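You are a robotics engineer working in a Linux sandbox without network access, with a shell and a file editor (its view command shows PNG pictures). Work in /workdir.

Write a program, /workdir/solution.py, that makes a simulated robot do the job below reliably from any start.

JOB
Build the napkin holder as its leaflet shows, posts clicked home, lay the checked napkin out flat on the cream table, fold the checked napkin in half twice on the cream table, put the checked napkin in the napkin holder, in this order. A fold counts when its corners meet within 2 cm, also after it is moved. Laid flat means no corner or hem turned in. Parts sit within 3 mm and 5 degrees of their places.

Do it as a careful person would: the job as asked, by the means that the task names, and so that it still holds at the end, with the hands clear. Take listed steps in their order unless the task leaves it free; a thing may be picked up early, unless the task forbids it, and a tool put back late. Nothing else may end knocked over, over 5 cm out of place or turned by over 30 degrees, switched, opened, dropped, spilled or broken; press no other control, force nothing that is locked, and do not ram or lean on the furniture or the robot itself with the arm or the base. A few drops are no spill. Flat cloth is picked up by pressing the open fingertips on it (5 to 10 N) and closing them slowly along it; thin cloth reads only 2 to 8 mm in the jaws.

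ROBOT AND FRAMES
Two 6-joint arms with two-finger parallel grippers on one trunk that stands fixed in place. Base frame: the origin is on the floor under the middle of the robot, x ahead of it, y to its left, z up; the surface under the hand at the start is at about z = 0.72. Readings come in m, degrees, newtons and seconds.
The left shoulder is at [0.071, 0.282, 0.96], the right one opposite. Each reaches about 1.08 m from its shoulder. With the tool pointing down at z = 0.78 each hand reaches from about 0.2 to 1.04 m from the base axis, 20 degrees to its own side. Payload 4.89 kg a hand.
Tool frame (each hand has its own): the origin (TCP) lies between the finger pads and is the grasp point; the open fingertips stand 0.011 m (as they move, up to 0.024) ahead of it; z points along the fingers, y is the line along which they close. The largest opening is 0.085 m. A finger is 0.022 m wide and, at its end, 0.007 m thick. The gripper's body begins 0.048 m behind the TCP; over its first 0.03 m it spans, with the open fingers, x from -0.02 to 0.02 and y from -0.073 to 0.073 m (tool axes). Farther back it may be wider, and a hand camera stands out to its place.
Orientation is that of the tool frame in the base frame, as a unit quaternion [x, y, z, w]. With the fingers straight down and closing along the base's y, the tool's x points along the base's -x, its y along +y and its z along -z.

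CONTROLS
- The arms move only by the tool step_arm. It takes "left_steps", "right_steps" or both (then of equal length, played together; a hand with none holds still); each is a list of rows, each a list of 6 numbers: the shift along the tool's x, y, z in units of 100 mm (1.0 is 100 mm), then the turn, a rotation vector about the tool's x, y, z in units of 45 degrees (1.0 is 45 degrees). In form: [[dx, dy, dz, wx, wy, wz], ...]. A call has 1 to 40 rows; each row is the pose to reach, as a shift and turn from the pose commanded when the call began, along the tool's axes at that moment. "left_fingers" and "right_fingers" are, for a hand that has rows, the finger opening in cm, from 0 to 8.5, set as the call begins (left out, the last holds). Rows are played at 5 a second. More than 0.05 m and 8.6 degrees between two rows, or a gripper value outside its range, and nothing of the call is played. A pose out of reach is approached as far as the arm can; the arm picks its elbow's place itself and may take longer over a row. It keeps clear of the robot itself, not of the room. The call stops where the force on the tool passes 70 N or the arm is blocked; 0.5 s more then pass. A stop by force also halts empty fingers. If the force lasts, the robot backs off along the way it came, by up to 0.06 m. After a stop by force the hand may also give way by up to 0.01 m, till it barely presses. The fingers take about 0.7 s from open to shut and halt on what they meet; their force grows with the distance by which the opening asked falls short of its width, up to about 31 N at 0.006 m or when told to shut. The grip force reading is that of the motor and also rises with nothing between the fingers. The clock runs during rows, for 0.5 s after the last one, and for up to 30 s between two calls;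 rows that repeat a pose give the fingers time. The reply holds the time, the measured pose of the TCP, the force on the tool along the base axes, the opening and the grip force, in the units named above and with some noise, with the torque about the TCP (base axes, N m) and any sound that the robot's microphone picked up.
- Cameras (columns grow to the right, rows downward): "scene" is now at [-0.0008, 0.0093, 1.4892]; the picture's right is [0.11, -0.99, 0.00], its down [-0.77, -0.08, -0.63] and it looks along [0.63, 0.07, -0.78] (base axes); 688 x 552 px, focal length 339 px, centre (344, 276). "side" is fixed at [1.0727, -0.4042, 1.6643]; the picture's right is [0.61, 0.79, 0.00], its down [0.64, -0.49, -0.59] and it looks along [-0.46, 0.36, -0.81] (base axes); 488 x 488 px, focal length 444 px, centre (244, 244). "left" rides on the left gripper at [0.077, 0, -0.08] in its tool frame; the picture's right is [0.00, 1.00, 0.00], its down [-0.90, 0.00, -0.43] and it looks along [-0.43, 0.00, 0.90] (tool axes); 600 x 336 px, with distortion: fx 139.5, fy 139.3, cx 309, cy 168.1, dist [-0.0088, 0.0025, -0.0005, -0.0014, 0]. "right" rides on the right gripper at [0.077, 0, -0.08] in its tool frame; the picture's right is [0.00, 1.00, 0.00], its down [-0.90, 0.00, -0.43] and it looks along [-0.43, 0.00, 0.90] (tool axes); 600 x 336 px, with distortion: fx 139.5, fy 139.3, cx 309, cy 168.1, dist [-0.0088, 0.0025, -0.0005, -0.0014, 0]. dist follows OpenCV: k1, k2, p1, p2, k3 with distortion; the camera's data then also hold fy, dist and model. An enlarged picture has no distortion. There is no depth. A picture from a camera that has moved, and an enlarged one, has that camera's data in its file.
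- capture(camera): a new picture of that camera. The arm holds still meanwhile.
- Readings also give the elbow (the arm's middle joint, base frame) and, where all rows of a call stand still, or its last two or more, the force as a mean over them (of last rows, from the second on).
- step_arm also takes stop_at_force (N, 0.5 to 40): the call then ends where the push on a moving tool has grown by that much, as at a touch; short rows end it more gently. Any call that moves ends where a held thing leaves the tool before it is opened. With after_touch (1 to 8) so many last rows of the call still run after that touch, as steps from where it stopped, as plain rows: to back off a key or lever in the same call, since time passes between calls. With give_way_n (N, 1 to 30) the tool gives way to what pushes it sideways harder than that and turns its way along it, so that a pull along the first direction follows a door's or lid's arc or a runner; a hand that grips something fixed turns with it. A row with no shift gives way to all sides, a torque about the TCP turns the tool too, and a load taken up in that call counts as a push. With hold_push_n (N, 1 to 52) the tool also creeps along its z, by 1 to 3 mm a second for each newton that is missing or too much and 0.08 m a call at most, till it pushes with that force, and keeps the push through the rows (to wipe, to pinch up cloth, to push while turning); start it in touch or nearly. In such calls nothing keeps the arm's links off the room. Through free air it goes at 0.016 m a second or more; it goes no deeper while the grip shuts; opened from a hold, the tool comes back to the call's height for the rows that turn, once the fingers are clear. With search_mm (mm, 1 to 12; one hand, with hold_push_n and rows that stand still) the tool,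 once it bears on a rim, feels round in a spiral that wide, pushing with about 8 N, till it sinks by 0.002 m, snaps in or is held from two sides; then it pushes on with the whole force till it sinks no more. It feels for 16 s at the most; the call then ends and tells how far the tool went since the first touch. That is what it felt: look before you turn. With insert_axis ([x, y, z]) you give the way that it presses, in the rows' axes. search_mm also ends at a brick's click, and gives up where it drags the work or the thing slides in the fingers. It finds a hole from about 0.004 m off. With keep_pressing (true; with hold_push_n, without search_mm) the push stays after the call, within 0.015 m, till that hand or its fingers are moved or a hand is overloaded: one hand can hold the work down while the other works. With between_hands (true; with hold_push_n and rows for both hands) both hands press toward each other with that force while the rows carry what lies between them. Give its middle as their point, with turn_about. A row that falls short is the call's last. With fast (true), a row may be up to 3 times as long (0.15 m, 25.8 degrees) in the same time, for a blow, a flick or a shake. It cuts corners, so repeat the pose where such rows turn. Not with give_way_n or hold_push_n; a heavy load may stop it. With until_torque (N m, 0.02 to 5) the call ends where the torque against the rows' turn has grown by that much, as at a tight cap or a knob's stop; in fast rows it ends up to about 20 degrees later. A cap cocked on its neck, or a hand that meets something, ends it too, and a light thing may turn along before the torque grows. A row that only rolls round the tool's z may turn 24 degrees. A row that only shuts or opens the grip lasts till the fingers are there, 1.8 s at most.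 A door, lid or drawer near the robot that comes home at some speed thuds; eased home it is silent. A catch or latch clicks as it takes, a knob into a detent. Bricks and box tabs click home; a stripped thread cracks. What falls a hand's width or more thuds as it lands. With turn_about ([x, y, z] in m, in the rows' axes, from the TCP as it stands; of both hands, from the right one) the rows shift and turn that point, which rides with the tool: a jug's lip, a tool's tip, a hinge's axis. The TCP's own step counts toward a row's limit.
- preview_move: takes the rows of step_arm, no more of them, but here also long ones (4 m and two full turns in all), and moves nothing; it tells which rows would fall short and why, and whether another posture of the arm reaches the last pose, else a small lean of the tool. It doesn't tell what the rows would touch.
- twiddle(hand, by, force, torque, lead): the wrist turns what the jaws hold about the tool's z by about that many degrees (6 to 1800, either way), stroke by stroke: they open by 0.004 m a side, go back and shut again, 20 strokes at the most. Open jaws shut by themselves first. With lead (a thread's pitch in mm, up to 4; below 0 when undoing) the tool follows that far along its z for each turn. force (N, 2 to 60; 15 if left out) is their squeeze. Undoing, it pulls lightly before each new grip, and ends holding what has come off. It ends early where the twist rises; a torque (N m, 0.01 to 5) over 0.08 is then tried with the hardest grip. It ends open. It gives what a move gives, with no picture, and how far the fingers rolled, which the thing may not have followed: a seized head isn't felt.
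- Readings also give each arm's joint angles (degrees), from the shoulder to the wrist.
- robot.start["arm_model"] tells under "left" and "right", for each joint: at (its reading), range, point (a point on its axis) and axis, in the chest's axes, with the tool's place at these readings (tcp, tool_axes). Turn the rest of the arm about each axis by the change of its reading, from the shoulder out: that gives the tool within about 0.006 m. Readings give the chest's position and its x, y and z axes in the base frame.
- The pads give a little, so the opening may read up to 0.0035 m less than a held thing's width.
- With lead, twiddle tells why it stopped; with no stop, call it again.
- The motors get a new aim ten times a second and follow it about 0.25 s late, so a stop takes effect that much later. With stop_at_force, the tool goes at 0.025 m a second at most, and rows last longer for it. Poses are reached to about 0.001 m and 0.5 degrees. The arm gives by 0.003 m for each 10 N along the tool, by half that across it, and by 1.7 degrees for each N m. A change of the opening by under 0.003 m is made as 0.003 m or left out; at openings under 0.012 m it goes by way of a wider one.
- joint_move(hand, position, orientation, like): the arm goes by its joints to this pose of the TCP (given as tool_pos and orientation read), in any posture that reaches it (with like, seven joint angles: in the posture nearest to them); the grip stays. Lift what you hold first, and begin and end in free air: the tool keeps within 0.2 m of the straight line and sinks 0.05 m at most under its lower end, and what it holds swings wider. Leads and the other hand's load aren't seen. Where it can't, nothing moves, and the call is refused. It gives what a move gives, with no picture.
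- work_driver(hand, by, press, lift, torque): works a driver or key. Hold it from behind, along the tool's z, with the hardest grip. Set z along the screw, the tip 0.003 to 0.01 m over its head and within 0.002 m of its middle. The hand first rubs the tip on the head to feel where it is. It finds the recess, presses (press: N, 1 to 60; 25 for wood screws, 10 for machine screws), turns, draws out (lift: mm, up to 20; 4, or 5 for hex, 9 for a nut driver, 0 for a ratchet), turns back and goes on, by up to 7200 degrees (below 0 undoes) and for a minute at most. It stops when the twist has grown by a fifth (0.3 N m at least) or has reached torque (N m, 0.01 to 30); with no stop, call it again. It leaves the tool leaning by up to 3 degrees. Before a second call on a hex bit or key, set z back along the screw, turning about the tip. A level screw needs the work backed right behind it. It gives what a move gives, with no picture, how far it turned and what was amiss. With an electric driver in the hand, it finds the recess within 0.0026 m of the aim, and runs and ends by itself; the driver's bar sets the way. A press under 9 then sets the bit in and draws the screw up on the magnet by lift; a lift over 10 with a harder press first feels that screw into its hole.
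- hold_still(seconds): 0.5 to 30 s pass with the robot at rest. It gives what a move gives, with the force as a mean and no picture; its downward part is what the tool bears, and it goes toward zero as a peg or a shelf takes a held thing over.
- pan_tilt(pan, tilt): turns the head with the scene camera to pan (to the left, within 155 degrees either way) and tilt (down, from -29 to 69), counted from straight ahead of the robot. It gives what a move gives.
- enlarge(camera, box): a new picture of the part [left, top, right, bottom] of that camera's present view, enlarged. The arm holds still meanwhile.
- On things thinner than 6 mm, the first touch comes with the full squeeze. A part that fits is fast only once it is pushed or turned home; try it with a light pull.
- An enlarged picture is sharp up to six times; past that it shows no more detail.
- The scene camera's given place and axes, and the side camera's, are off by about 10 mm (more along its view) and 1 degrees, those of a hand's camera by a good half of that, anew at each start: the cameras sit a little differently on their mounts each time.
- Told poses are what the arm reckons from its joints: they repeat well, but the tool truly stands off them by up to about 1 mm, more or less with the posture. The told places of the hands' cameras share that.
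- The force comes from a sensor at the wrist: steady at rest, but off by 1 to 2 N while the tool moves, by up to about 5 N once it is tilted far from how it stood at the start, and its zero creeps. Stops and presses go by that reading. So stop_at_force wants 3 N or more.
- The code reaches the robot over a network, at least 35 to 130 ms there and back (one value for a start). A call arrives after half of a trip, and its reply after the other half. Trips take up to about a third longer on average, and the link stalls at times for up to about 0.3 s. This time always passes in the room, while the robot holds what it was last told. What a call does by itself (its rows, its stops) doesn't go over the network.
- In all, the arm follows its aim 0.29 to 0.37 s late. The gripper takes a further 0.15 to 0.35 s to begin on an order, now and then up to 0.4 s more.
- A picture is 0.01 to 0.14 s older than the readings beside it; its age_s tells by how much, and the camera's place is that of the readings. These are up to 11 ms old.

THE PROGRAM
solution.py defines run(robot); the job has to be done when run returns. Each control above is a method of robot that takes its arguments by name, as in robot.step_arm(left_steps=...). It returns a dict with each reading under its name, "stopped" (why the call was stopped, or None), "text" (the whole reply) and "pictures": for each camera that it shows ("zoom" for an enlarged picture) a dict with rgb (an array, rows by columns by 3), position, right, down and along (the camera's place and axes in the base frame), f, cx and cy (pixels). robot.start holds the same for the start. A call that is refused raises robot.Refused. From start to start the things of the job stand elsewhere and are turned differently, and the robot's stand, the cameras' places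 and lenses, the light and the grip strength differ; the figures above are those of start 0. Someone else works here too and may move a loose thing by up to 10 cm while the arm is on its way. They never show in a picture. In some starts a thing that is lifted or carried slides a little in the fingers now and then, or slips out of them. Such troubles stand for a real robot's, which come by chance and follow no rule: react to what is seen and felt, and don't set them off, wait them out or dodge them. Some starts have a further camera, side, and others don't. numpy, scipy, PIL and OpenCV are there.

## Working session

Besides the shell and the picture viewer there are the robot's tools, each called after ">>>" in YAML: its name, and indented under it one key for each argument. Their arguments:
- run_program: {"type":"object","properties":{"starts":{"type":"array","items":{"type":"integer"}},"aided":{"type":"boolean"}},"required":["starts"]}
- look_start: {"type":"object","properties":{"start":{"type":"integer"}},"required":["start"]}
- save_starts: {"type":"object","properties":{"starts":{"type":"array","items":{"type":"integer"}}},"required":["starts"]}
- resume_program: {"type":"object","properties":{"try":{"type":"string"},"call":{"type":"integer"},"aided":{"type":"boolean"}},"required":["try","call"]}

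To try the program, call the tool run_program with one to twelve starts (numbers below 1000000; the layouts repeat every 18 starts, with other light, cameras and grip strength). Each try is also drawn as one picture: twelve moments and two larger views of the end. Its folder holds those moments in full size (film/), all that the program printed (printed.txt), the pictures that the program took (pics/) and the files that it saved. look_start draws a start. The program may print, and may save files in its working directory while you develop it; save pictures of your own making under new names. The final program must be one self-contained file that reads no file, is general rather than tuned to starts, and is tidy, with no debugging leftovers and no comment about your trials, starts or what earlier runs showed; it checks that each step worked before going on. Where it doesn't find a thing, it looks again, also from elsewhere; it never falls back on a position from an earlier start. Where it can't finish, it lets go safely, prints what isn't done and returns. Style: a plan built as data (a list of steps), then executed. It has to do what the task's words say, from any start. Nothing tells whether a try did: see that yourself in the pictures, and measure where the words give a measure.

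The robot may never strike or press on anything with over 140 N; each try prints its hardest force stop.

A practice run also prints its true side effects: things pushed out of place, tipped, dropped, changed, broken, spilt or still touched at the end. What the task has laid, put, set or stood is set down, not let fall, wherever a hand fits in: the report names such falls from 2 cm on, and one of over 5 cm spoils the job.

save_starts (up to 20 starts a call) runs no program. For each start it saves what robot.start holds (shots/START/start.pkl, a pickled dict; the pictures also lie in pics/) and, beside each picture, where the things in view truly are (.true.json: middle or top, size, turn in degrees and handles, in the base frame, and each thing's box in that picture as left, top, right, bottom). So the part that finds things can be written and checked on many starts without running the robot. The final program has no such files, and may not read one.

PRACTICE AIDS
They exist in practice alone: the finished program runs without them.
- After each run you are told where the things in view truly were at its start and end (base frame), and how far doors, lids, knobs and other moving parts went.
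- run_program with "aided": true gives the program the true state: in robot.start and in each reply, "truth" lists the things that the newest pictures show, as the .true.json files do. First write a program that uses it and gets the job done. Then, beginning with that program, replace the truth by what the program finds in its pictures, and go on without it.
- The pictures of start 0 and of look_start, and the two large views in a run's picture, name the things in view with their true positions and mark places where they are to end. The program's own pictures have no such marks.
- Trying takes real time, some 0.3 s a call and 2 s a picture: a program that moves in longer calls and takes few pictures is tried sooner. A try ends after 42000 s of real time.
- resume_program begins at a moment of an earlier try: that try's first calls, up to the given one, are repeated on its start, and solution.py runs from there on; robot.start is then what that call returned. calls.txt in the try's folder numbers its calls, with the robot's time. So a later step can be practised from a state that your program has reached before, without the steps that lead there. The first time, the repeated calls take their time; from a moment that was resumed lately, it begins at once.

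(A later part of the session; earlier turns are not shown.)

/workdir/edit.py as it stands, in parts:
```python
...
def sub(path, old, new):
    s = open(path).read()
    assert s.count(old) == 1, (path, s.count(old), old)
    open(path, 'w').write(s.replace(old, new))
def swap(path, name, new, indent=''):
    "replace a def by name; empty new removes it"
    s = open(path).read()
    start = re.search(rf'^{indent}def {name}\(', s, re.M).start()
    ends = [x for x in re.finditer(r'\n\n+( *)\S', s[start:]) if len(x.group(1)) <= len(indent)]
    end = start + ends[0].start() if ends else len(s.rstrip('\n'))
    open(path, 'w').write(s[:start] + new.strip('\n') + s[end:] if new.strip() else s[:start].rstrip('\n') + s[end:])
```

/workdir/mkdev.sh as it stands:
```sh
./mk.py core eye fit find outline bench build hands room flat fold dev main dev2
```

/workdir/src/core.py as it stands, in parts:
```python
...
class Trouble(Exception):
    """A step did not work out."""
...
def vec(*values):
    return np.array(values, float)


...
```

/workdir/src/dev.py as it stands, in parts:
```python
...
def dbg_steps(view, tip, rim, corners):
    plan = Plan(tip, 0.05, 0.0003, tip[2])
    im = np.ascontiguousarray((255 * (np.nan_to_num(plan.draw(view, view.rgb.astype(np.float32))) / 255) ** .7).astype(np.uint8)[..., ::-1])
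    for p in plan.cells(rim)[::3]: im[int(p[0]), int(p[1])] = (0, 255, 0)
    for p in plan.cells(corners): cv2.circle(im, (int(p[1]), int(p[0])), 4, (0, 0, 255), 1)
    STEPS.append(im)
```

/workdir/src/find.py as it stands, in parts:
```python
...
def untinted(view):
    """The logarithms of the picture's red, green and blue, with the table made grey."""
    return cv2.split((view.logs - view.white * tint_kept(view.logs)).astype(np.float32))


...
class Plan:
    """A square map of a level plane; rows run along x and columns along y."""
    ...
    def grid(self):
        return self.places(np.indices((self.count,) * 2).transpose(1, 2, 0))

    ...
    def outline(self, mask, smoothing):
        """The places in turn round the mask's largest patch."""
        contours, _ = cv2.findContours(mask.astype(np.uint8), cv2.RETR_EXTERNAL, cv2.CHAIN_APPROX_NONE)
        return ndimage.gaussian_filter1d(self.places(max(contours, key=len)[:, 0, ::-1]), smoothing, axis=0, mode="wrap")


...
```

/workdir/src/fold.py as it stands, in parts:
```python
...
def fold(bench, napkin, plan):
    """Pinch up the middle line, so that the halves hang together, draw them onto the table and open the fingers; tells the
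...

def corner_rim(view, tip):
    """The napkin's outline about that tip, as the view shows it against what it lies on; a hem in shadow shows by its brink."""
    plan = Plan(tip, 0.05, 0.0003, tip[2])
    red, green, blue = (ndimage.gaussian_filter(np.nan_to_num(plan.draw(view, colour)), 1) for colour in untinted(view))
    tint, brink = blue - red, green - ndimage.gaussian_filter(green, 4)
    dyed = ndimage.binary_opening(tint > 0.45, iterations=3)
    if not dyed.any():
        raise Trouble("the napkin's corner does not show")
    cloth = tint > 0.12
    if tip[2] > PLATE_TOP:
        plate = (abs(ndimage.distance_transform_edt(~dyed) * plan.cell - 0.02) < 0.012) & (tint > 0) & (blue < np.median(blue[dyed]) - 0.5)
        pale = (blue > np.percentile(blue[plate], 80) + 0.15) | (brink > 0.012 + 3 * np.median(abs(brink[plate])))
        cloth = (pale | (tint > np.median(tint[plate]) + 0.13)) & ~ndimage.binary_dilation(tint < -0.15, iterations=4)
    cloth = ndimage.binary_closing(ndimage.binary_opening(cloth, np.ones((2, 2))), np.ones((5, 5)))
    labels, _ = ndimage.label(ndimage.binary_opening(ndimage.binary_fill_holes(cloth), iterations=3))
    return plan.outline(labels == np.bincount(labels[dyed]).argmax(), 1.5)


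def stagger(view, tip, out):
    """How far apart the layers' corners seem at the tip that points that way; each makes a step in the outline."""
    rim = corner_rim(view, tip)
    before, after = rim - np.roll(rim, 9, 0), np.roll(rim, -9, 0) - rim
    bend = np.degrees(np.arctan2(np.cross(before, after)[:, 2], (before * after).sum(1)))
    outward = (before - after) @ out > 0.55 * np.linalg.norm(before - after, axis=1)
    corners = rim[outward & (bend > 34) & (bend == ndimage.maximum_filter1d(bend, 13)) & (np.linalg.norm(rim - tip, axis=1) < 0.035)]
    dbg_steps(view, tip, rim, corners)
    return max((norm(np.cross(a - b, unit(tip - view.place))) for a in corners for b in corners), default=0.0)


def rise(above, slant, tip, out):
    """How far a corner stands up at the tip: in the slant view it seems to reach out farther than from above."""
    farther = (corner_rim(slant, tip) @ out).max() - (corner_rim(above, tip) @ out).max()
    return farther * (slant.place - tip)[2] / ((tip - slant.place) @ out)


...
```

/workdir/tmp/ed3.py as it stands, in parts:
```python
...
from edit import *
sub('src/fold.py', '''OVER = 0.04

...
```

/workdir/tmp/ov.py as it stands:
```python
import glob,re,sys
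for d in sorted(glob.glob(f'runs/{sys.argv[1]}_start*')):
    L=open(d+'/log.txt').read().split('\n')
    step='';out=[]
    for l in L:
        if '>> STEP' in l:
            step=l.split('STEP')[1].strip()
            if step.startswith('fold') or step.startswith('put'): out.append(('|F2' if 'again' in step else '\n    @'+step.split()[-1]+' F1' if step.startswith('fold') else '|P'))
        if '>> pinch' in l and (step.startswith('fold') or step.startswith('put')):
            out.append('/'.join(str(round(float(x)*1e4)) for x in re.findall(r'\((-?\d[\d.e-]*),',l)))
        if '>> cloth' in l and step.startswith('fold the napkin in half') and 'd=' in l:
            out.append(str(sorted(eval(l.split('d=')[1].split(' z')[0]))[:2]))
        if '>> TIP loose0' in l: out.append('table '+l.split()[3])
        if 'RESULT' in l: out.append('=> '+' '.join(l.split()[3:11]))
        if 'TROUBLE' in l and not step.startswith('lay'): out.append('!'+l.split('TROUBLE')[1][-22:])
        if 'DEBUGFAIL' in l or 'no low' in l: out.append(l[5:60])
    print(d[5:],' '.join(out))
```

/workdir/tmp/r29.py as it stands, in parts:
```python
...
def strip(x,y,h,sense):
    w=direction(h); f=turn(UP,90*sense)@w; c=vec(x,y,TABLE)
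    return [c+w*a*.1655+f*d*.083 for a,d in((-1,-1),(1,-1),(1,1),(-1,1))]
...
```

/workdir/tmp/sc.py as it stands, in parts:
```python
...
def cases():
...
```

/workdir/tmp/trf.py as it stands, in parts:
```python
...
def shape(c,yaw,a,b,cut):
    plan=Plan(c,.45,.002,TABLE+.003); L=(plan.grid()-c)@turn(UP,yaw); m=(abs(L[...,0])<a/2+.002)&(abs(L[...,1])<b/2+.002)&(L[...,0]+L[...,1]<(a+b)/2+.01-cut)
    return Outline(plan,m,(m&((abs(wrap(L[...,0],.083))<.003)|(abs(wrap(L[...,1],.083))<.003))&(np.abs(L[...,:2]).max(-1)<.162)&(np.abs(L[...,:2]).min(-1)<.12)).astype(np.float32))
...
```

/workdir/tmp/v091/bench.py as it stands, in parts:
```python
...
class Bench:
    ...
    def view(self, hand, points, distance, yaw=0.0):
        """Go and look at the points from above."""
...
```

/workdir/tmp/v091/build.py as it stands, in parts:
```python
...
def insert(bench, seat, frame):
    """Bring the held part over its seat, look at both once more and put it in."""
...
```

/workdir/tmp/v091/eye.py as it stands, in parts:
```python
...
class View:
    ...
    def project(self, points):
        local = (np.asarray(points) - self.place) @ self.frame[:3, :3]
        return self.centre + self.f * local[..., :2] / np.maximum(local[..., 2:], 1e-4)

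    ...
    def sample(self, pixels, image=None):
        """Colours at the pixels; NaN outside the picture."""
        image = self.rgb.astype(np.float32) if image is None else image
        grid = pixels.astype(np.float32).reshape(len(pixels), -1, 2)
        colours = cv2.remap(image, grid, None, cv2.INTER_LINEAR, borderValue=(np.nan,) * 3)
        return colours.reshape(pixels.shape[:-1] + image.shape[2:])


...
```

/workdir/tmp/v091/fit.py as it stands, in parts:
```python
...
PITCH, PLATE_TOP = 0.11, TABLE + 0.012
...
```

View /workdir/tmp/k.png

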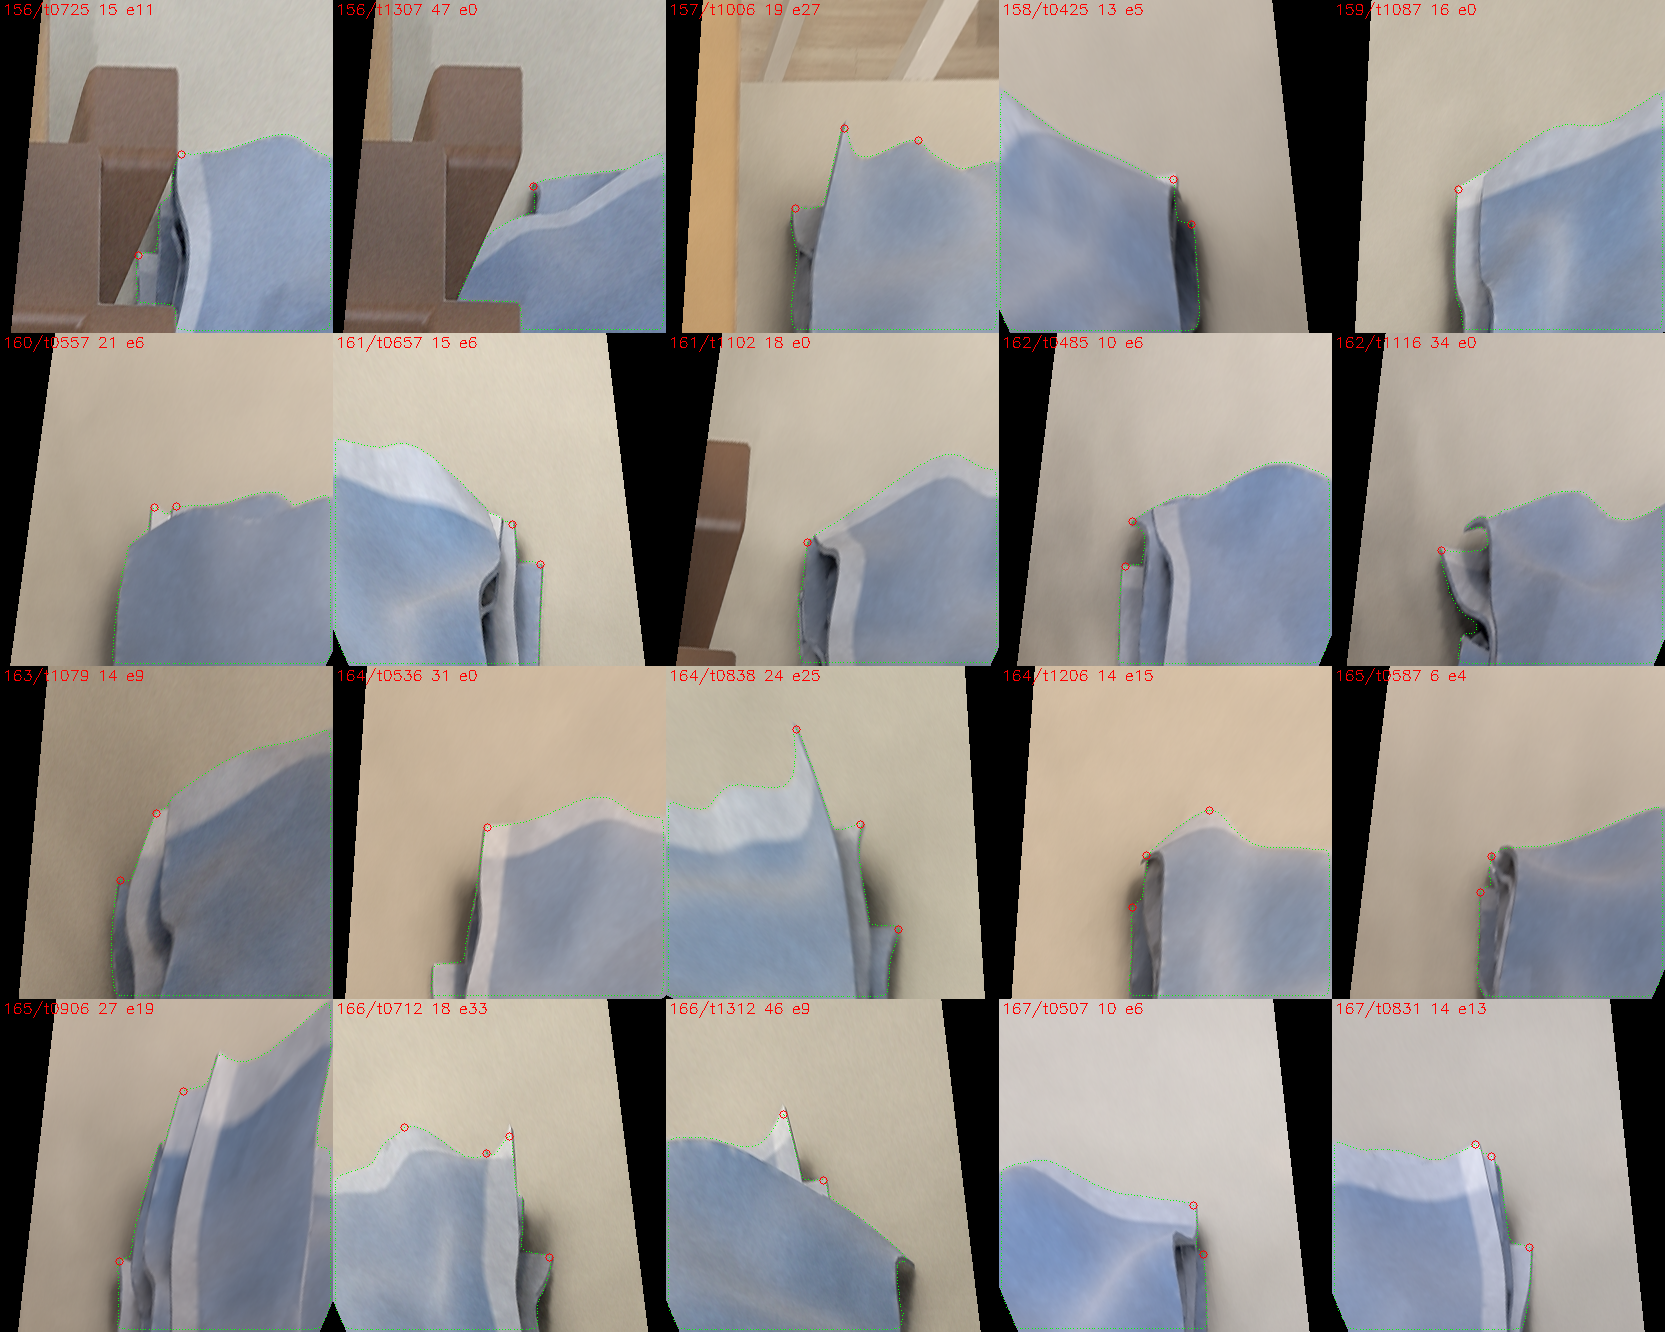

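```bash
cd /workdir; python3 - <<'EOF'
from edit import *
swap('src/fold.py','corner_rim','''def corner_rim(view, tip):
    """The napkin's outline about that tip, as the view shows it against the holder's plate; a hem in shadow shows by its brink."""
    plan = Plan(tip, 0.06, 0.0003, PLATE_TOP + 0.002)
    pixels = view.project(plan.grid()).clip(0, vec(*view.rgb.shape[1::-1]) - 2)
    red, green, blue = (ndimage.gaussian_filter(view.sample(pixels, colour), 1) for colour in untinted(view))
    tint, brink = blue - red, green - ndimage.gaussian_filter(green, 4)
    dyed = ndimage.binary_opening(tint > 0.45, iterations=3)
    if not dyed.any():
        raise Trouble("the napkin's corner does not show")
    beside = (abs(ndimage.distance_transform_edt(~dyed) * plan.cell - 0.02) < 0.012) & (tint > 0)
    plate = beside & (blue <= max(np.median(blue[dyed]) - 0.5, np.median(blue[beside])))
    pale = (blue > np.percentile(blue[plate], 80) + 0.15) | (brink > 0.012 + 3 * np.median(abs(brink[plate])))
    cloth = (pale | (tint > np.median(tint[plate]) + 0.13)) & ~ndimage.binary_dilation(tint < -0.15, iterations=4)
    cloth = ndimage.binary_closing(ndimage.binary_opening(cloth, np.ones((2, 2))), np.ones((5, 5)))
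    labels, _ = ndimage.label(ndimage.binary_opening(ndimage.binary_fill_holes(cloth), iterations=3))
    return plan.outline(labels == np.bincount(labels[dyed]).argmax(), 1.5)
''')
sub('src/fold.py','axis=1) < 0.035)]','axis=1) < 0.05)]')
EOF
./mkdev.sh; cat > tmp/sc2.py <<'EOF'
import sys; sys.path.insert(0,'tmp')
from sc import *
for name,top,slant,tip,out,true,xy in cases():
    a,r,s=S.stagger(top,tip,out),S.rise(top,slant,tip,out),S.stagger(slant,tip,out); print(name,round(true),[round(1000*x) for x in (a,r,s)],round(1000*max(np.hypot(a,1.4*r),s),1))
EOF
python3 tmp/sc2.py | paste - - -; for d in runs/091_start*; do echo $d; awk '/STEP/{s=$0} /TIP loose0/{t=$4} s~/put the/ && /pinch|TROUBLE/{print "   table",t,$0}' $d/log.txt; done
```

```text
runs/091_start156
   table 15    >> pinch [(0.0024, 27.2), (0.0029, 26.6)]
   table 47    >> pinch [(0.0024, 26.4), (0.0024, 26.5)]
runs/091_start157
   table 19    >> pinch [(0.0024, 25.7), (0.0024, 26.0)]
runs/091_start158
   table 13    >> pinch [(0.0029, 22.6), (0.0029, 22.9)]
runs/091_start159
   table 16    >> pinch [(0.0023, 26.8), (0.0023, 26.8)]
runs/091_start160
   table 21    >> TROUBLE the fingers have lost the fold 
runs/091_start161
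   table 15    >> pinch [(0.0028, 42.1), (0.0021, 41.3)]
   table 18    >> pinch [(0.0021, 41.9), (0.0028, 41.7)]
runs/091_start162
   table 10    >> pinch [(0.0022, 29.3), (0.0022, 29.5)]
   table 34    >> pinch [(0.0019, 29.0), (0.0022, 28.8)]
runs/091_start163
   table 14    >> pinch [(0.0024, 22.2), (0.0028, 22.7)]
runs/091_start164
   table 31    >> pinch [(0.0023, 27.2), (0.0029, 27.9)]
   table 24    >> pinch [(0.0029, 28.1), (0.0023, 27.8)]
   table 14    >> pinch [(0.002, 28.1), (0.0023, 27.4)]
runs/091_start165
   table 6    >> pinch [(0.0024, 33.3), (0.0029, 33.4)]
   table 27    >> pinch [(0.0024, 33.5), (0.0029, 33.7)]
runs/091_start166
   table 18    >> pinch [(0.0023, 26.8), (0.0029, 27.2)]
   table 46    >> pinch [(0.002, 26.7), (0.0023, 26.4)]
runs/091_start167
   table 10    >> pinch [(0.0023, 30.3), (0.0023, 30.0)]
   table 14    >> pinch [(0.0023, 30.1), (0.0023, 30.1)]Traceback (most recent call last):
  File "/workdir/tmp/sc2.py", line 4, in <module>
    a,r,s=S.stagger(top,tip,out),S.rise(top,slant,tip,out),S.stagger(slant,tip,out); print(name,round(true),[round(1000*x) for x in (a,r,s)],round(1000*max(np.hypot(a,1.4*r),s),1))
          ~~~~~~~~~^^^^^^^^^^^^^
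  File "/workdir/solution.py", line 2767, in stagger
    dbg_steps(view, tip, rim, corners)
    ~~~~~~~~~^^^^^^^^^^^^^^^^^^^^^^^^^
  File "/workdir/solution.py", line 2981, in dbg_steps
    for p in plan.cells(rim)[::3]: im[int(p[0]), int(p[1])] = (0, 255, 0)
                                   ~~^^^^^^^^^^^^^^^^^^^^^^
IndexError: index 333 is out of bounds for axis 0 with size 333
```

```bash
cd /workdir; python3 tmp/ov.py 091 | cut -c1-420
```

```text
091_start156 
    @2751 F1 20/20 [4, 7] |F2 24/35 table 15 |P 24/29 => across 1 rise 8 true 14 xy 12 ! once more  
    @6274 F1 20/20 [7, 12] |F2 20/20 20/20 20/20 29/20 24/29 table 47 |P 24/24 ! neatly in the holder 
091_start157 !e part does not go in  
    @4488 F1 20/20 [8, 14] |F2 24/28 table 19 |P 24/24 => across 18 rise 21 true 18 xy 9 !s corners do not meet   DEBUGFAIL dbg_cloth PicklingError("Can't pickle <class  DEBUGFAIL dbg_cloth PicklingError("Can't pickle <class  DEBUGFAIL dbg_cloth PicklingError("Can't pickle <class
091_start158 
    @1304 F1 19/19 [3, 13] |F2 19/26 19/29 32/32 table 13 |P 29/29 => across 12 rise 2 true 11 xy 11 ! once more   DEBUGFAIL dbg_cloth PicklingError("Can't pickle <class  DEBUGFAIL dbg_cloth PicklingError("Can't pickle <class  DEBUGFAIL dbg_cloth PicklingError("Can't pickle <class  DEBUGFAIL dbg_cloth PicklingError("Can't pickle <class  DEBUGFAIL dbg_cloth PicklingError("Can't pickle <class  DEBUGFAIL dbg_cloth Pickl
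091_start159 
    @1746 F1 16/16 [19, 32] !he halves do not meet   DEBUGFAIL dbg_cloth PicklingError("Can't pickle <class  DEBUGFAIL dbg_cloth PicklingError("Can't pickle <class  DEBUGFAIL dbg_cloth PicklingError("Can't pickle <class  DEBUGFAIL dbg_cloth PicklingError("Can't pickle <class  DEBUGFAIL dbg_cloth PicklingError("Can't pickle <class 
    @5232 F1 20/20 [7, 11] |F2 29/20 29/23 table 16 |P 23/23 => across 14 rise 9 true 20 xy 19 !s corners do not meet 
091_start160 
    @1785 F1 20/20 [4, 5] |F2 20/20 20/96 20/92 24/100 20/96 20/32 table 21 |P !rs have lost the fold   DEBUGFAIL dbg_cloth PicklingError("Can't pickle <class  DEBUGFAIL dbg_cloth PicklingError("Can't pickle <class  DEBUGFAIL dbg_cloth PicklingError("Can't pickle <class  DEBUGFAIL dbg_cloth PicklingError("Can't pickle <class 
    @5154 F1 20/20 [10, 18] |F2 20/20 24/20 24/20 24/20 24/92 24/20 20/20 20/80 20/96 20/100 ! catch all the layers 
091_start161 
    @2887 F1 16/21 [13, 13] |F2 21/21 32/23 table 15 |P 28/21 => across 11 rise 1 true 19 xy 19 ! once more  
    @5662 F1 16/16 [9, 9] |F2 23/16 21/21 23/28 table 18 |P 21/28 => across 1 rise 3 true 15 xy 14
091_start162  DEBUGFAIL dbg_cloth PicklingError("Can't pickle <class 
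    @1513 F1 19/15 [9, 9] |F2 22/19 22/33 table 10 |P 22/22 => across 10 rise 5 true 12 xy 11 ! once more  
    @5191 F1 19/19 [14, 14] |F2 15/19 19/19 19/19 19/22 22/19 19/30 table 34 |P 19/22 => across 1 rise 8 true 25 xy 25
091_start163 
    @1731 F1 20/15 [17, 32] !he halves do not meet   DEBUGFAIL dbg_cloth PicklingError("Can't pickle <class  DEBUGFAIL dbg_cloth PicklingError("Can't pickle <class  DEBUGFAIL dbg_cloth PicklingError("Can't pickle <class  DEBUGFAIL dbg_cloth PicklingError("Can't pickle <class  DEBUGFAIL dbg_cloth PicklingError("Can't pickle <class  DEBUGFAIL dbg_cloth PicklingError("Can't pickle <class 
    @5080 F1 20/20 [13, 27] |F2 20/20 20/20 20/20 20/20 20/20 24/20 20/20 24/28 table 14 |P 24/28 => across 1 rise 16 true 17 xy 11 !s corners do not meet 
091_start164 
    @1590 F1 20/17 [10, 19] |F2 20/20 17/20 20/20 20/20 20/32 table 31 |P 23/29 => across 17 rise 17 true 21 xy 21 !s corners do not meet  
    @3609 F1 20/20 [9, 14] |F2 20/29 29/23 table 24 |P 29/23 => across 22 rise 13 true 22 xy 16 !s corners do not meet   DEBUGFAIL dbg_cloth PicklingError("Can't pickle <class  DEBUGFAIL dbg_cloth PicklingError("Can't pickle <class 
    @6145 F1 20/20 [12, 13] |F2 20/20 20/29 table 14 |P 20/23 => across 10 rise 9 true 14 xy 13
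091_start165 !d not get there: None  !d not get there: None  !or out of the fingers  ! not shut on the part  !or out of the fingers  
    @1866 F1 16/19 [3, 7] |F2 29/35 table 6 |P 24/29 => across 5 rise 3 true 5 xy 4 ! once more   DEBUGFAIL dbg_cloth PicklingError("Can't pickle <class  DEBUGFAIL dbg_cloth PicklingError("Can't pickle <class 
    @3984 F1 19/19 [7, 10] |F2 24/19 24/24 table 27 |P 24/29 => across 21 rise 23 true 19 xy 13 !s corners do not meet 
091_start166 
    @2835 F1 20/20 [6, 10] |F2 20/29 20/29 29/29 table 18 |P 23/29 => across 9 rise 8 true 20 xy 18 ! once more   DEBUGFAIL dbg_cloth PicklingError("Can't pickle <class  DEBUGFAIL dbg_cloth PicklingError("Can't pickle <class  DEBUGFAIL dbg_cloth PicklingError("Can't pickle <class  DEBUGFAIL dbg_cloth PicklingError("Can't pickle <class 
    @6328 F1 20/20 [8, 16] |F2 23/23 table 46 |P 20/23 ! neatly in the holder 
091_start167 
    @1691 F1 17/20 [8, 14] |F2 20/23 23/23 table 10 |P 23/23 => across 13 rise 6 true 12 xy 12 !s corners do not meet  
    @3642 F1 20/20 [5, 9] |F2 20/20 26/23 table 14 |P 23/23 => across 13 rise 11 true 16 xy 13 !s corners do not meet   DEBUGFAIL dbg_cloth PicklingError("Can't pickle <class  DEBUGFAIL dbg_cloth PicklingError("Can't pickle <class  DEBUGFAIL dbg_cloth PicklingError("Can't pickle <class  DEBUGFAIL dbg_cloth PicklingError("Can't pickle <class
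```

```bash
cd /workdir; sed -i 's/plan = Plan(tip, 0.05, 0.0003, tip\[2\])/plan = Plan(tip, 0.06, 0.0003, tip[2])/' src/dev.py; ./mkdev.sh; python3 tmp/sc2.py | paste - - -; python3 rs.py 091 v | cut -c1-330; for s in 159 163; do awk '/halves do not meet/{p=1} p&&/>>/&&!/DEBUGFAIL|pic /{print; n++} n>42{exit}' runs/091_start$s/log.txt | grep -E "pinch|plan|cloth" | cut -c1-110; done
```

```text
156/t0745 14 [12, 7, 0] 15.7	157/t1026 18 [0, 16, 0] 22.8	158/t0445 11 [11, 2, 11] 11.3
159/t1107 20 [15, 8, 0] 18.5	161/t0677 19 [60, 0, 19] 60.3	161/t1121 15 [1, 3, 0] 4.9
162/t0505 12 [9, 5, 0] 11.4	162/t1135 25 [26, 7, 26] 27.8	163/t1099 17 [0, 16, 13] 22.2
164/t0556 21 [22, 13, 0] 28.4	164/t0857 22 [14, 14, 0] 24.4	164/t1225 14 [15, 7, 0] 17.7
165/t0607 5 [1, 3, 0] 4.1	165/t0925 19 [18, 18, 1] 30.9	166/t0732 20 [7, 8, 15] 14.7
167/t0527 12 [12, 6, 5] 14.7	167/t0850 16 [11, 11, 18] 18.7	144/106 12 [14, 6, 0] 16.5
144/108 13 [14, 6, 0] 16.3	146/120 15 [0, 10, 0] 14.3	146/122 16 [6, 9, 6] 14.0
148/102 27 [11, 13, 0] 20.9	148/104 25 [10, 11, 0] 18.0	149/93 21 [16, 2, 28] 28.3
149/114 22 [15, 9, 16] 19.7	150/87 46 [47, 9, 47] 48.5	151/99 9 [0, 5, 0] 7.6
152/81 19 [16, 4, 18] 17.6	153/87 12 [11, 5, 1] 13.7	153/106 17 [10, 10, 0] 16.9
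153/108 19 [8, 8, 0] 14.1	155/90 11 [0, 5, 0] 7.3	
56 c:42 t:49>48/0 bd:78>81/63 dd:91>89/38 dd:92>91/29 dd:79>79/75 dd:99>101/8 c:44 t:55>54/0 bd:87>87/43 dd:96>97/36 dd:79>79/68 dd:100>98/15 dd:100>101/15 dd:80>80/76 dd:101>103/4
57 c:30 c:42 t:46>44/0 bd:82>85/59 dd:93>90/51 dd:97>98/22 dd:80>80/70 dd:97>95/24 dd:94>95/54 dd:77>78/75 dd:96>101/11 c:25>25/0 c:22 c:20 c! c! c! c:21 c:26 c:37 c!
58 c:32 c:45 t:47 db:97>102/6 c:51 t:48 db! bb~! db! bb~! db! bb! db! bb! db:93>100/14 dd:99>100/15 dd:84>83/60 dd! c:36 c:40 c:33 c! c! c! c:36 t:47 db:77 db:77 dd:80 dd:86>84/65 dd:91>88/57 dd
59 c:37 t:46>44/0 bd:76>81/72 dd:101>101/5 dd! dd! dd! dd! dd! dd! c:29 c:28 c:32 t:57>52/0 bd:76 dd:87>86/43 dd:100>94/32 dd:102>102/11 dd:83>83/65 dd:100>103/6 c:56 t:48>46/0 bd:81>80/83 dd
60 c:35 t:51>52/0 db:84 dd:98>101/7 dd:99>101/10 c:29 c:23 c:26 c! c! c! c:29 c:35 t:50>52/0 bd! bb:60 dd:85 dd:89 dd:94>100/11 dd:45 c:33 c
61 c:30 c:32 c:39 t:49>46/0 bd:78>74/87 dd:88 dd:89 dd:72>72/93 dd:97>100/10 c:45 t:47>47/0 db:72>75/65 dd:97>98/17 dd:99>100/8 dd:79>77/71 dd:98>99/9
62 c:45 t:48>47/0 db! bb:96>100/5 c:62 t:53>51/0 bd:85>85/44 dd:81>78/47 dd:83>79/41 dd:84>87/44 dd:92>97/14 dd:93>98/26 dd:78>74/71 dd:100>101/8
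63 c:41 t:49>47/0 db:95>98/14 dd:100>101/5 dd! dd! dd! dd! dd! dd! t:31 t:29 c:32 c:35 c:40 c:34 c:33 t:27 t:47>48/0 bd:73>73/119 dd:94>99/8 c:50 t:46>48/0 bd!
64 c:36 t:46>45/0 db:100>99/10 c:50 t:53>53/0 bd:83>80/76 dd:96>99/6 c:39 c:44 c:49 t:48>46/0 bd:44 bd! bb:82>84/46 dd:98>100/10
65 c:40 t:47>47/0 bd:69 dd:95>98/10 c! c! c:31 c:34 c:35 t:45>44/0 bd:94>98/10 c:36 c:31 c:30 t:38>40/0 db:74>73/98 dd:94>94/29 dd:96>81/65 dd:99>99/16 dd
66 c:36 c:48 t:51>51/0 bd:88>95/20 dd:97>98/19 dd:81>81/76 dd:97>99/14 dd:98>101/12 c:46 c:35 c:34 c! c! c! c:37 t:49>52/0 bd! bb:91>94/38 dd:96>99/20 dd:82>79/60 dd:98>101/6
67 c:35 t:48>47/0 bd:88>86/85 dd:100>101/8 c:54 t:46>46/0 bd:91>98/10 dd:97>99/10 c:34 c:28 c:32 t:36>34/0 db! t:34>34/0 bd~! c:25 t:34>33/0 bd! t:32>34/0 db~! c:36 t:31 t
('<.8', '', 'bd', 'scr') 1 fail 0 after [77] bestgap [67]
('<.8', '', 'dd', 'scr') 18 fail 0 after [80, 83, 84, 87, 88, 94, 94, 95, 96, 96, 97, 97, 98, 98, 99, 100, 100, 101] bestgap [4, 6, 6, 8, 8, 8, 9, 9, 10, 11, 13, 17, 29, 41, 43, 44, 55, 64]
('<.93', '', 'dd', 'scr') 26 fail 3 after [72, 79, 81, 86, 89, 89, 91, 91, 92, 92, 93, 94, 96, 97, 97, 97, 98, 98, 99, 100, 100, 100, 101] bestgap [4, 6, 7, 8, 10, 10, 11, 11, 14, 14, 16, 22, 28, 29, 31, 31, 36, 37, 43, 46, 65, 72, 91]
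('good', '', 'dd', 'scr') 24 fail 1 after [77, 78, 79, 79, 80, 80, 81, 82, 83, 84, 93, 94, 96, 96, 97, 97, 98, 99, 99, 99, 100, 100, 102] bestgap [5, 8, 10, 10, 10, 11, 13, 14, 15, 19, 20, 20, 53, 55, 59, 64, 65, 68, 69, 71, 73, 74, 75]
('tri', '', 'bb', '') 2 fail 2 after [] bestgap []
('tri', '', 'bb', 'scr') 6 fail 2 after [60, 82, 91, 96] bestgap [5, 17, 46, 1000]
('tri', '', 'bd', '') 2 fail 2 after [] bestgap []
('tri', '', 'bd', 'scr') 35 fail 11 after [44, 69, 72, 73, 74, 76, 76, 77, 78, 78, 81, 82, 83, 84, 85, 87, 88, 88, 91, 93, 94, 95, 97, 100] bestgap [6, 9, 10, 10, 14, 14, 20, 37, 37, 40, 43, 47, 63, 65, 69, 69, 71, 72, 83, 86, 88, 98, 111, 1000]
('tri', '', 'dd', 'scr') 14 fail 12 after [45, 85] bestgap [44, 1000]
   >> cloth 84 #494 a=0.542 box=0.348x0.179 open=0.52 top=0.733  d=[335, 32, 331, 19, 349, 317] z=[-3, 4, 3, 1
   >> plan turn 90 90 [0.7209 0.02  ]
   >> cloth 85 #506 a=0.539 box=0.347x0.179 open=0.52 top=0.733  d=[332, 33, 332, 17, 349, 316] z=[1, 4, 3, 1]
   >> plan sq 0.01 0.0  scrape dd push 6 spin 0 way 0 run 0.09 [0.7609 0.02  ]
   >> pinch [(0.0029, 21.7)]
   >> TROUBLE the fingers did not catch the cloth as they should
   >> plan sq 0.41 0.4  scrape dd push 6 spin 0 way 0 run 0.09 [0.7609 0.02  ]
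   >> pinch [(0.0029, 26.4)]
   >> TROUBLE the fingers did not catch the cloth as they should
   >> plan sq 0.81 0.8  scrape dd push 6 spin 0 way 0 run 0.09 [0.7609 0.02  ]
   >> pinch [(0.0029, 27.0)]
   >> TROUBLE the fingers did not catch the cloth as they should
   >> plan sq 1.21 1.2  scrape dd push 6 spin 0 way 0 run 0.09 [0.7609 0.02  ]
   >> pinch [(0.0029, 21.8)]
   >> TROUBLE the fingers did not catch the cloth as they should
   >> plan sq 0.89 0.8  scrape dd push 6 spin 0 way 0 run 0.09 [0.7609 0.09  ]
   >> pinch [(0.0029, 25.6)]
   >> TROUBLE the fingers did not catch the cloth as they should
   >> plan sq 0.01 0.0  scrape dd push 6 spin 0 way 0 run 0.09 [0.7609 0.02  ]
   >> pinch [(0.002, 21.8)]
   >> pinch [(0.0004, 23.7)]
   >> TROUBLE the cloth has slipped from the fingers
   >> cloth 91 #626 a=0.430 box=0.339x0.192 open=0.43 top=0.75  d=[314, 287, 177, 97, 190, 363] z=[3, 3, 7, -6
   >> cloth 92 #628 a=0.429 box=0.347x0.193 open=0.43 top=0.75  d=[314, 287, 177, 97, 190, 363] z=[3, 3, 7, -6
   >> plan cone 4.15 3.85   b push 6 spin -43 way 90 run 0.09 [0.7609 0.09  ]
   >> pinch [(0.0085, 24.6)]
   >> cloth 93 #645 a=0.290 box=0.291x0.182 open=0.29 top=0.754  d=[188, 254, 33, 157, 165, 271] z=[3, 2, 1, 3
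   >> cloth 79 #500 a=0.522 box=0.354x0.173 open=0.52 top=0.74  d=[32, 334, 17, 335, 351, 318] z=[7, 1, 5, 1]
   >> plan sq 0.17 0.0  scrape dd push 6 spin 90 way 0 run 0.09 [0.7297 0.0294]
   >> pinch [(0.0024, 14.7)]
   >> TROUBLE the fingers did not catch the cloth as they should
   >> plan sq 0.61 0.4  scrape dd push 6 spin 90 way 0 run 0.09 [0.7297 0.0294]
   >> pinch [(0.0028, 17.8)]
   >> TROUBLE the fingers did not catch the cloth as they should
   >> plan sq 1.01 0.8  scrape dd push 6 spin 90 way 0 run 0.09 [0.7297 0.0294]
   >> pinch [(0.0032, 17.6)]
   >> TROUBLE the fingers did not catch the cloth as they should
   >> plan sq 1.41 1.2  scrape dd push 6 spin 90 way 0 run 0.09 [0.7297 0.0294]
   >> pinch [(0.0032, 23.4)]
   >> TROUBLE the fingers did not catch the cloth as they should
   >> plan sq 1.81 1.6  scrape dd push 6 spin 90 way 0 run 0.09 [0.7297 0.0294]
   >> pinch [(0.0032, 23.2)]
   >> TROUBLE the fingers did not catch the cloth as they should
   >> plan sq 2.21 2.0  scrape dd push 6 spin 90 way 0 run 0.09 [0.7297 0.0294]
   >> pinch [(0.0032, 22.6)]
   >> TROUBLE the fingers did not catch the cloth as they should
   >> plan tri 2.46 2.34  scrape bb push 6 spin 72 way 0 run 0.09 [0.7297 0.0294]
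   >> pinch [(0.0028, 23.3)]
   >> pinch [(0.0024, 14.6)]
   >> cloth 86 #638 a=0.310 box=0.373x0.141 open=0.31 top=0.742  d=[18, 323, 73, 283, 336, 268] z=[4, 1, 1, 18
   >> plan tri 3.67 3.63  scrape bb push 6 spin 3 way 0 run 0.09 [0.7297 0.0294]
   >> pinch [(0.0084, 18.1)]
   >> pinch [(0.0028, 16.2)]
   >> cloth 87 #663 a=0.294 box=0.352x0.131 open=0.31 top=0.753  d=[24, 325, 41, 306, 336, 297] z=[21, 1, 1, 1
```

```bash
cd /workdir; cat > tmp/un.py <<'EOF'
import glob,re
for d in sorted(glob.glob('runs/091_start*')+glob.glob('runs/077_start*')):
    out=[];on=False;real=0
    for l in open(d+'/log.txt'):
        if l.startswith('#'): real=int(re.search(r'real=(\d+)',l).group(1)); continue
        l=l[6:].strip()
        if l.startswith('STEP lay'): 
            if on is not False or out: pass
            on=True; t0=real; out=[]
        elif l.startswith('STEP') and on: print(d[-3:],t0,real-t0,' '.join(out)); on=False
        elif on:
            if l.startswith('plan'):
                w=l.split(); out.append('|'+w[1][:3]+''.join(x for x in w if x in('b','d','bb','bd','db','dd')).upper())
            elif l.startswith('pinch'): out.append(str(round(1e4*float(re.search(r'\(([-\d.e]+),',l).group(1)))))
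            elif l.startswith('cloth'):
                a='a'+re.search(r'a=(\d\.\d\d)',l).group(1)[1:]
                if not out or out[-1]!=a: out.append(a)
    if on: print(d[-3:],t0,real-t0,'UNFINISHED',' '.join(out))
EOF
python3 tmp/un.py | awk '$2>1200' | cut -c1-400
```

```text
145 2436 1169 UNFINISHED a.33 a.34 |conD 17 a.44 |triBB 21 21 a.49 |tur |tur |tur a.47 |sqDB 17 84 a.29 |conB 23 a.27 |conB 36 a.35 |conB 23 a.33 |conB 23
147 2656 1203 UNFINISHED a.34 |conD 20 a.32 |triBB 28 48 a.46 |tur |tur |tur a.44 |sqDB 17 25 a.81 |tur a.83 |sqDD 20 17 a.93 a.98 a.00 |sqDD 20 20
149 2325 1403 a.25 |conD 15 a.47 |triBB 20 20 a.50 |tur |tur |tur a.48 |sqDB 24 |sqBB 15 20 a.77 |triBB 20 20 a.47 |tur |tur a.46 |sqBD 24 |sqBB 15 24 a.90 a.98
149 4631 0 UNFINISHED 
150 2378 1239 UNFINISHED a.26 |conD 20 a.42 |triBB 29 23 a.39 |tur |tur a.39 |triBB 23 32 a.31 |conB 32 a.26 |triBB 23 40 a.34 |sqDB 29 |sqBB 20 32
151 1764 1426 a.54 |sqDD 19 15 a.51 |triBB 19 23 a.60 |tur a.52 |sqBD 19 30 a.70 |sqDD 27 19 a.87 |tur |tur a.91 |sqDD 19 23 a.97 a.99 a.01
152 2378 1203 a.27 a.26 |conD 20 a.57 |triBB 24 0 20 a.52 |tur |tur a.51 |sqDB 20 84 a.83 |tur a.76 |sqDD 20 20 a.89 |sqDD 20 20 a.96 a.98
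152 4416 0 UNFINISHED 
153 1531 44 a.96 a.98
153 2319 1305 a.25 |conD 21 a.52 |triBB 21 21 a.49 |tur |tur a.51 |sqDB 21 29 a.74 |sqDD 0 21 21 a.91 |sqDD 21 21 a.94 a.99 a.01
154 2450 1151 UNFINISHED a.27 |conD 19 a.55 |triBB 24 19 a.48 |tur |tur a.45 |sqBD 19 84 a.35 |conB 16 a.35 |conB 29 a.33 |conB 19 a.30 |triBB 24 19
155 2656 824 a.28 a.26 |conD 20 a.63 |triBB 20 20 a.48 |tur |tur a.47 |sqDB 24 |sqBB 28 |sqDB 15 20 a.93 a.99
155 4267 0 UNFINISHED 
156 3481 2772 a.28 a.26 |conD 20 a.43 |triBB 20 20 a.55 |tur |tur a.53 |sqBD 15 68 a.87 |tur a.87 |sqDD 88 20 a.95 a.96 |sqDD 20 20 a.79 a.80 |tur |tur a.79 |sqDD 20 11 a.99 a.98 |tur a.97 |tur a.98 |sqDD 20 20 a.00 a.01 |tur a.01 |sqDD 20 20 a.80 |tur |tur a.79 |sqDD 20 20 a.01 a.02
156 7150 0 UNFINISHED 
157 5152 1733 UNFINISHED a.28 a.26 |conB 28 a.24 |conB 32 a.22 |conB 36 a.20 |conB 28 |conB 48 |conB 32 |conB 80 a.20 |conB 100 a.26 |conB 96 a.37 |conB 84
158 2080 4942 UNFINISHED a.28 a.26 |conD 19 a.51 |triBB 19 19 a.48 |sqDB 26 |sqBB 29 |sqDB 26 |sqBB 29 |sqDB 29 |sqBB 29 |sqDB 26 |sqBB 29 |sqDB 19 80 a.93 a.00 a.99 |sqDD 19 19 a.99 a.00 |sqDD 19 19 a.84 a.85 |tur |tur a.83 |sqDD 19 19 a.19 |conB 29 a.36 |conB 26 a.40 |conB 32 a.32 |conB 29 |conB 26 |conB 26 |conB 26 a.36 |triBB 38 26 a.47 |sqDB 19 26 a.76 |sqDB 26 26 a.77 |sqDD 26 29 a.80 |sqDD 
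159 1900 3310 a.54 |tur a.53 |sqDD 29 |sqDD 29 |sqDD 29 |sqDD 29 |sqDD 29 |sqDD 20 4 a.43 a.42 |conB 85 a.29 |conB 72 a.28 |conB 29 a.32 |triBB 29 101 a.57 |tur a.51 |sqBD 20 29 a.75 |sqDD 32 20 a.86 |tur a.86 |sqDD 20 20 a.99 a.01 |tur a.93 |sqDD 20 20 a.01 a.02 |sqDD 20 16 a.82 a.83 |tur |tur a.82 |sqDD 20 20 a.00 a.02
159 5981 858 UNFINISHED a.25 |conD 20 a.55 |triBB 16 88 a.47 |tur |tur a.46 |sqBD 20 20 a.81 |tur a.80 |sqDD 20 23
160 2675 2456 a.26 |conD 20 a.28 |conB 28 a.22 |conB 28 a.25 |conB 24 |conB 96 |conB 24 |conB 28 a.28 |conB 20 a.35 |triBB 24 24 a.50 |tur |tur a.52 |sqBD 24 |sqBB 20 24 a.59 |sqDD 20 16 a.84 |sqDD 20 20 a.89 |sqDD 24 20 a.94 a.99
160 6345 456 UNFINISHED a.48 |sqDD 20 20 a.45 |conB 20 a.32 |conB 28
161 3608 2032 a.27 a.26 |conD 21 a.45 |triBB 16 16 a.47 |tur |tur a.47 |sqDB 16 23 a.72 |tur a.75 |sqDD 21 16 a.96 a.98 a.99 |tur a.98 |tur a.97 |sqDD 21 21 a.99 a.00 |sqDD 21 21 a.79 a.81 |tur |tur a.77 |sqDD 0 85 21 a.98 a.99
162 2224 2945 a.27 a.26 |conD 19 a.61 |triBB 19 92 a.53 |tur |tur a.50 |sqBD 15 19 a.84 |tur |tur a.84 |sqDD 19 19 a.80 |tur a.78 |sqDD 19 19 a.82 |tur |tur a.78 |sqDD 78 19 a.84 |tur a.87 |sqDD 19 19 a.91 a.94 a.98 |tur a.97 |sqDD 19 19 a.92 a.98 a.99 a.98 |tur a.97 |sqDD 19 19 a.78 a.81 |tur a.73 |sqDD 15 19 a.00
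163 1901 3153 a.52 |sqDD 24 |sqDD 28 |sqDD 32 |sqDD 32 |sqDD 32 |sqDD 32 |triBB 28 24 a.31 |triBB 84 28 a.29 |conB 24 a.31 |conB 32 a.35 |conB 108 a.40 |conB 20 a.33 |conB 24 a.32 |triBB 32 28 a.27 |triBB 24 24 a.47 |tur |tur |tur a.47 |sqBD 20 28 a.73 |tur a.72 |sqDD 20 69 a.93 a.96 a.98
163 6272 608 UNFINISHED a.25 |conD 20 a.49 |triBB 20 64 a.46 |tur |tur a.47 |sqBD 24
164 2476 1110 a.25 |conD 17 a.49 |triBB 20 23 a.52 |tur |tur a.53 |sqBD 20 23 a.82 |tur a.79 |sqDD 20 20 a.96 a.98 a.99
164 4408 1716 a.27 a.26 |conD 20 a.39 |conB 0 29 a.44 |conB 17 a.48 |triBB 23 20 a.47 |tur |tur a.46 |sqBD 20 20 a.44 |sqBD 23 |tur |sqBB 17 20 a.82 |tur |tur a.83 |sqDD 20 20 a.97 a.99
165 2529 1434 a.26 |conD 24 |conB 24 |conD 19 a.30 |conB 24 a.33 |conB 24 a.35 |triBB 24 24 a.45 |tur |tur a.44 |sqBD 19 24 a.93 a.98
165 4730 2311 UNFINISHED a.25 |conD 19 a.35 |conB 24 a.31 |conB 24 a.30 |triBB 29 29 a.38 |tur |tur a.40 |sqDB 19 24 a.74 |tur a.72 |sqDD 19 19 a.94 a.95 a.90 |tur a.93 |sqDD 24 19 a.95 a.98 |tur a.85 |tur a.81 |sqDD 19 19 a.99 |sqDD 16 19
166 3615 2697 a.26 |conD 20 a.45 |conB 23 a.35 |conB 20 a.34 |conB 23 |conB 23 |conB 32 |conB 23 a.36 |triBB 23 20 a.49 |tur |tur a.51 |sqBD 29 |sqBB 16 23 a.91 a.94 |tur a.95 a.98 a.94 |sqDD 20 20 a.95 a.98 a.99 |sqDD 20 20 a.82 a.84 |tur a.79 |sqDD 20 20 a.98 a.00
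166 6907 0 UNFINISHED 
167 2432 1190 a.27 a.26 |conD 20 a.54 |triBB 20 20 a.46 |tur |tur |tur a.45 |sqBD 20 20 a.90 a.94 a.93 |tur |tur a.97 |sqDD 20 17 a.97 a.99
167 4317 2563 UNFINISHED a.27 a.26 |conD 20 a.33 |conB 26 a.27 |conB 20 a.32 |triBB 20 26 a.35 |tur |tur |tur a.34 |sqDB 26 |triBB 26 23 a.33 |tur a.33 |sqBD 26 |conB 26 a.25 |triBB 26 33 a.33 |tur a.33 |sqBD 23 |triBB 36 26 a.32 |tur a.33 |sqDB 26 |conB 63 a.35 |triBB 26 20 a.30 |triBB 23 23
```

```bash
cd /workdir; cat > tmp/seq.py <<'EOF'
"seq.py start:from_real:n ... -> montage of cloth pics that precede a round"
import sys,re,cv2,numpy as np
rows=[]
for a in sys.argv[1:]:
    s,t,n=map(int,a.split(':')); import glob; d=sorted(glob.glob(f'runs/09*_start{s}')+glob.glob(f'runs/077_start{s}'))[-1]; real=0; ims=[]; last=None; seen=set()
    for l in open(d+'/log.txt'):
        if l.startswith('#'): real=int(re.search(r'real=(\d+)',l).group(1)); continue
        w=l[6:].split()
        if real>=t and w and w[0]=='cloth': last=int(w[1])
        if real>=t and w and w[0]=='plan' and w[1]!='turn' and last and last not in seen:
            seen.add(last); im=cv2.imread(f'{d}/c{last:03d}.jpg')
            if im is not None: ims.append(cv2.resize(im,(260,260),interpolation=cv2.INTER_AREA))
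    ims=(ims+[ims[0]*0]*n)[:n]; cv2.putText(ims[0],str(s),(3,16),0,.6,(0,0,255),2); rows.append(np.hstack(ims))
cv2.imwrite('tmp/k.png',np.vstack(rows))
EOF
python3 tmp/seq.py 157:5152:7 160:2675:7 165:4730:7 166:3615:7 167:4317:7 164:4408:7
```

```text
(no output)
```

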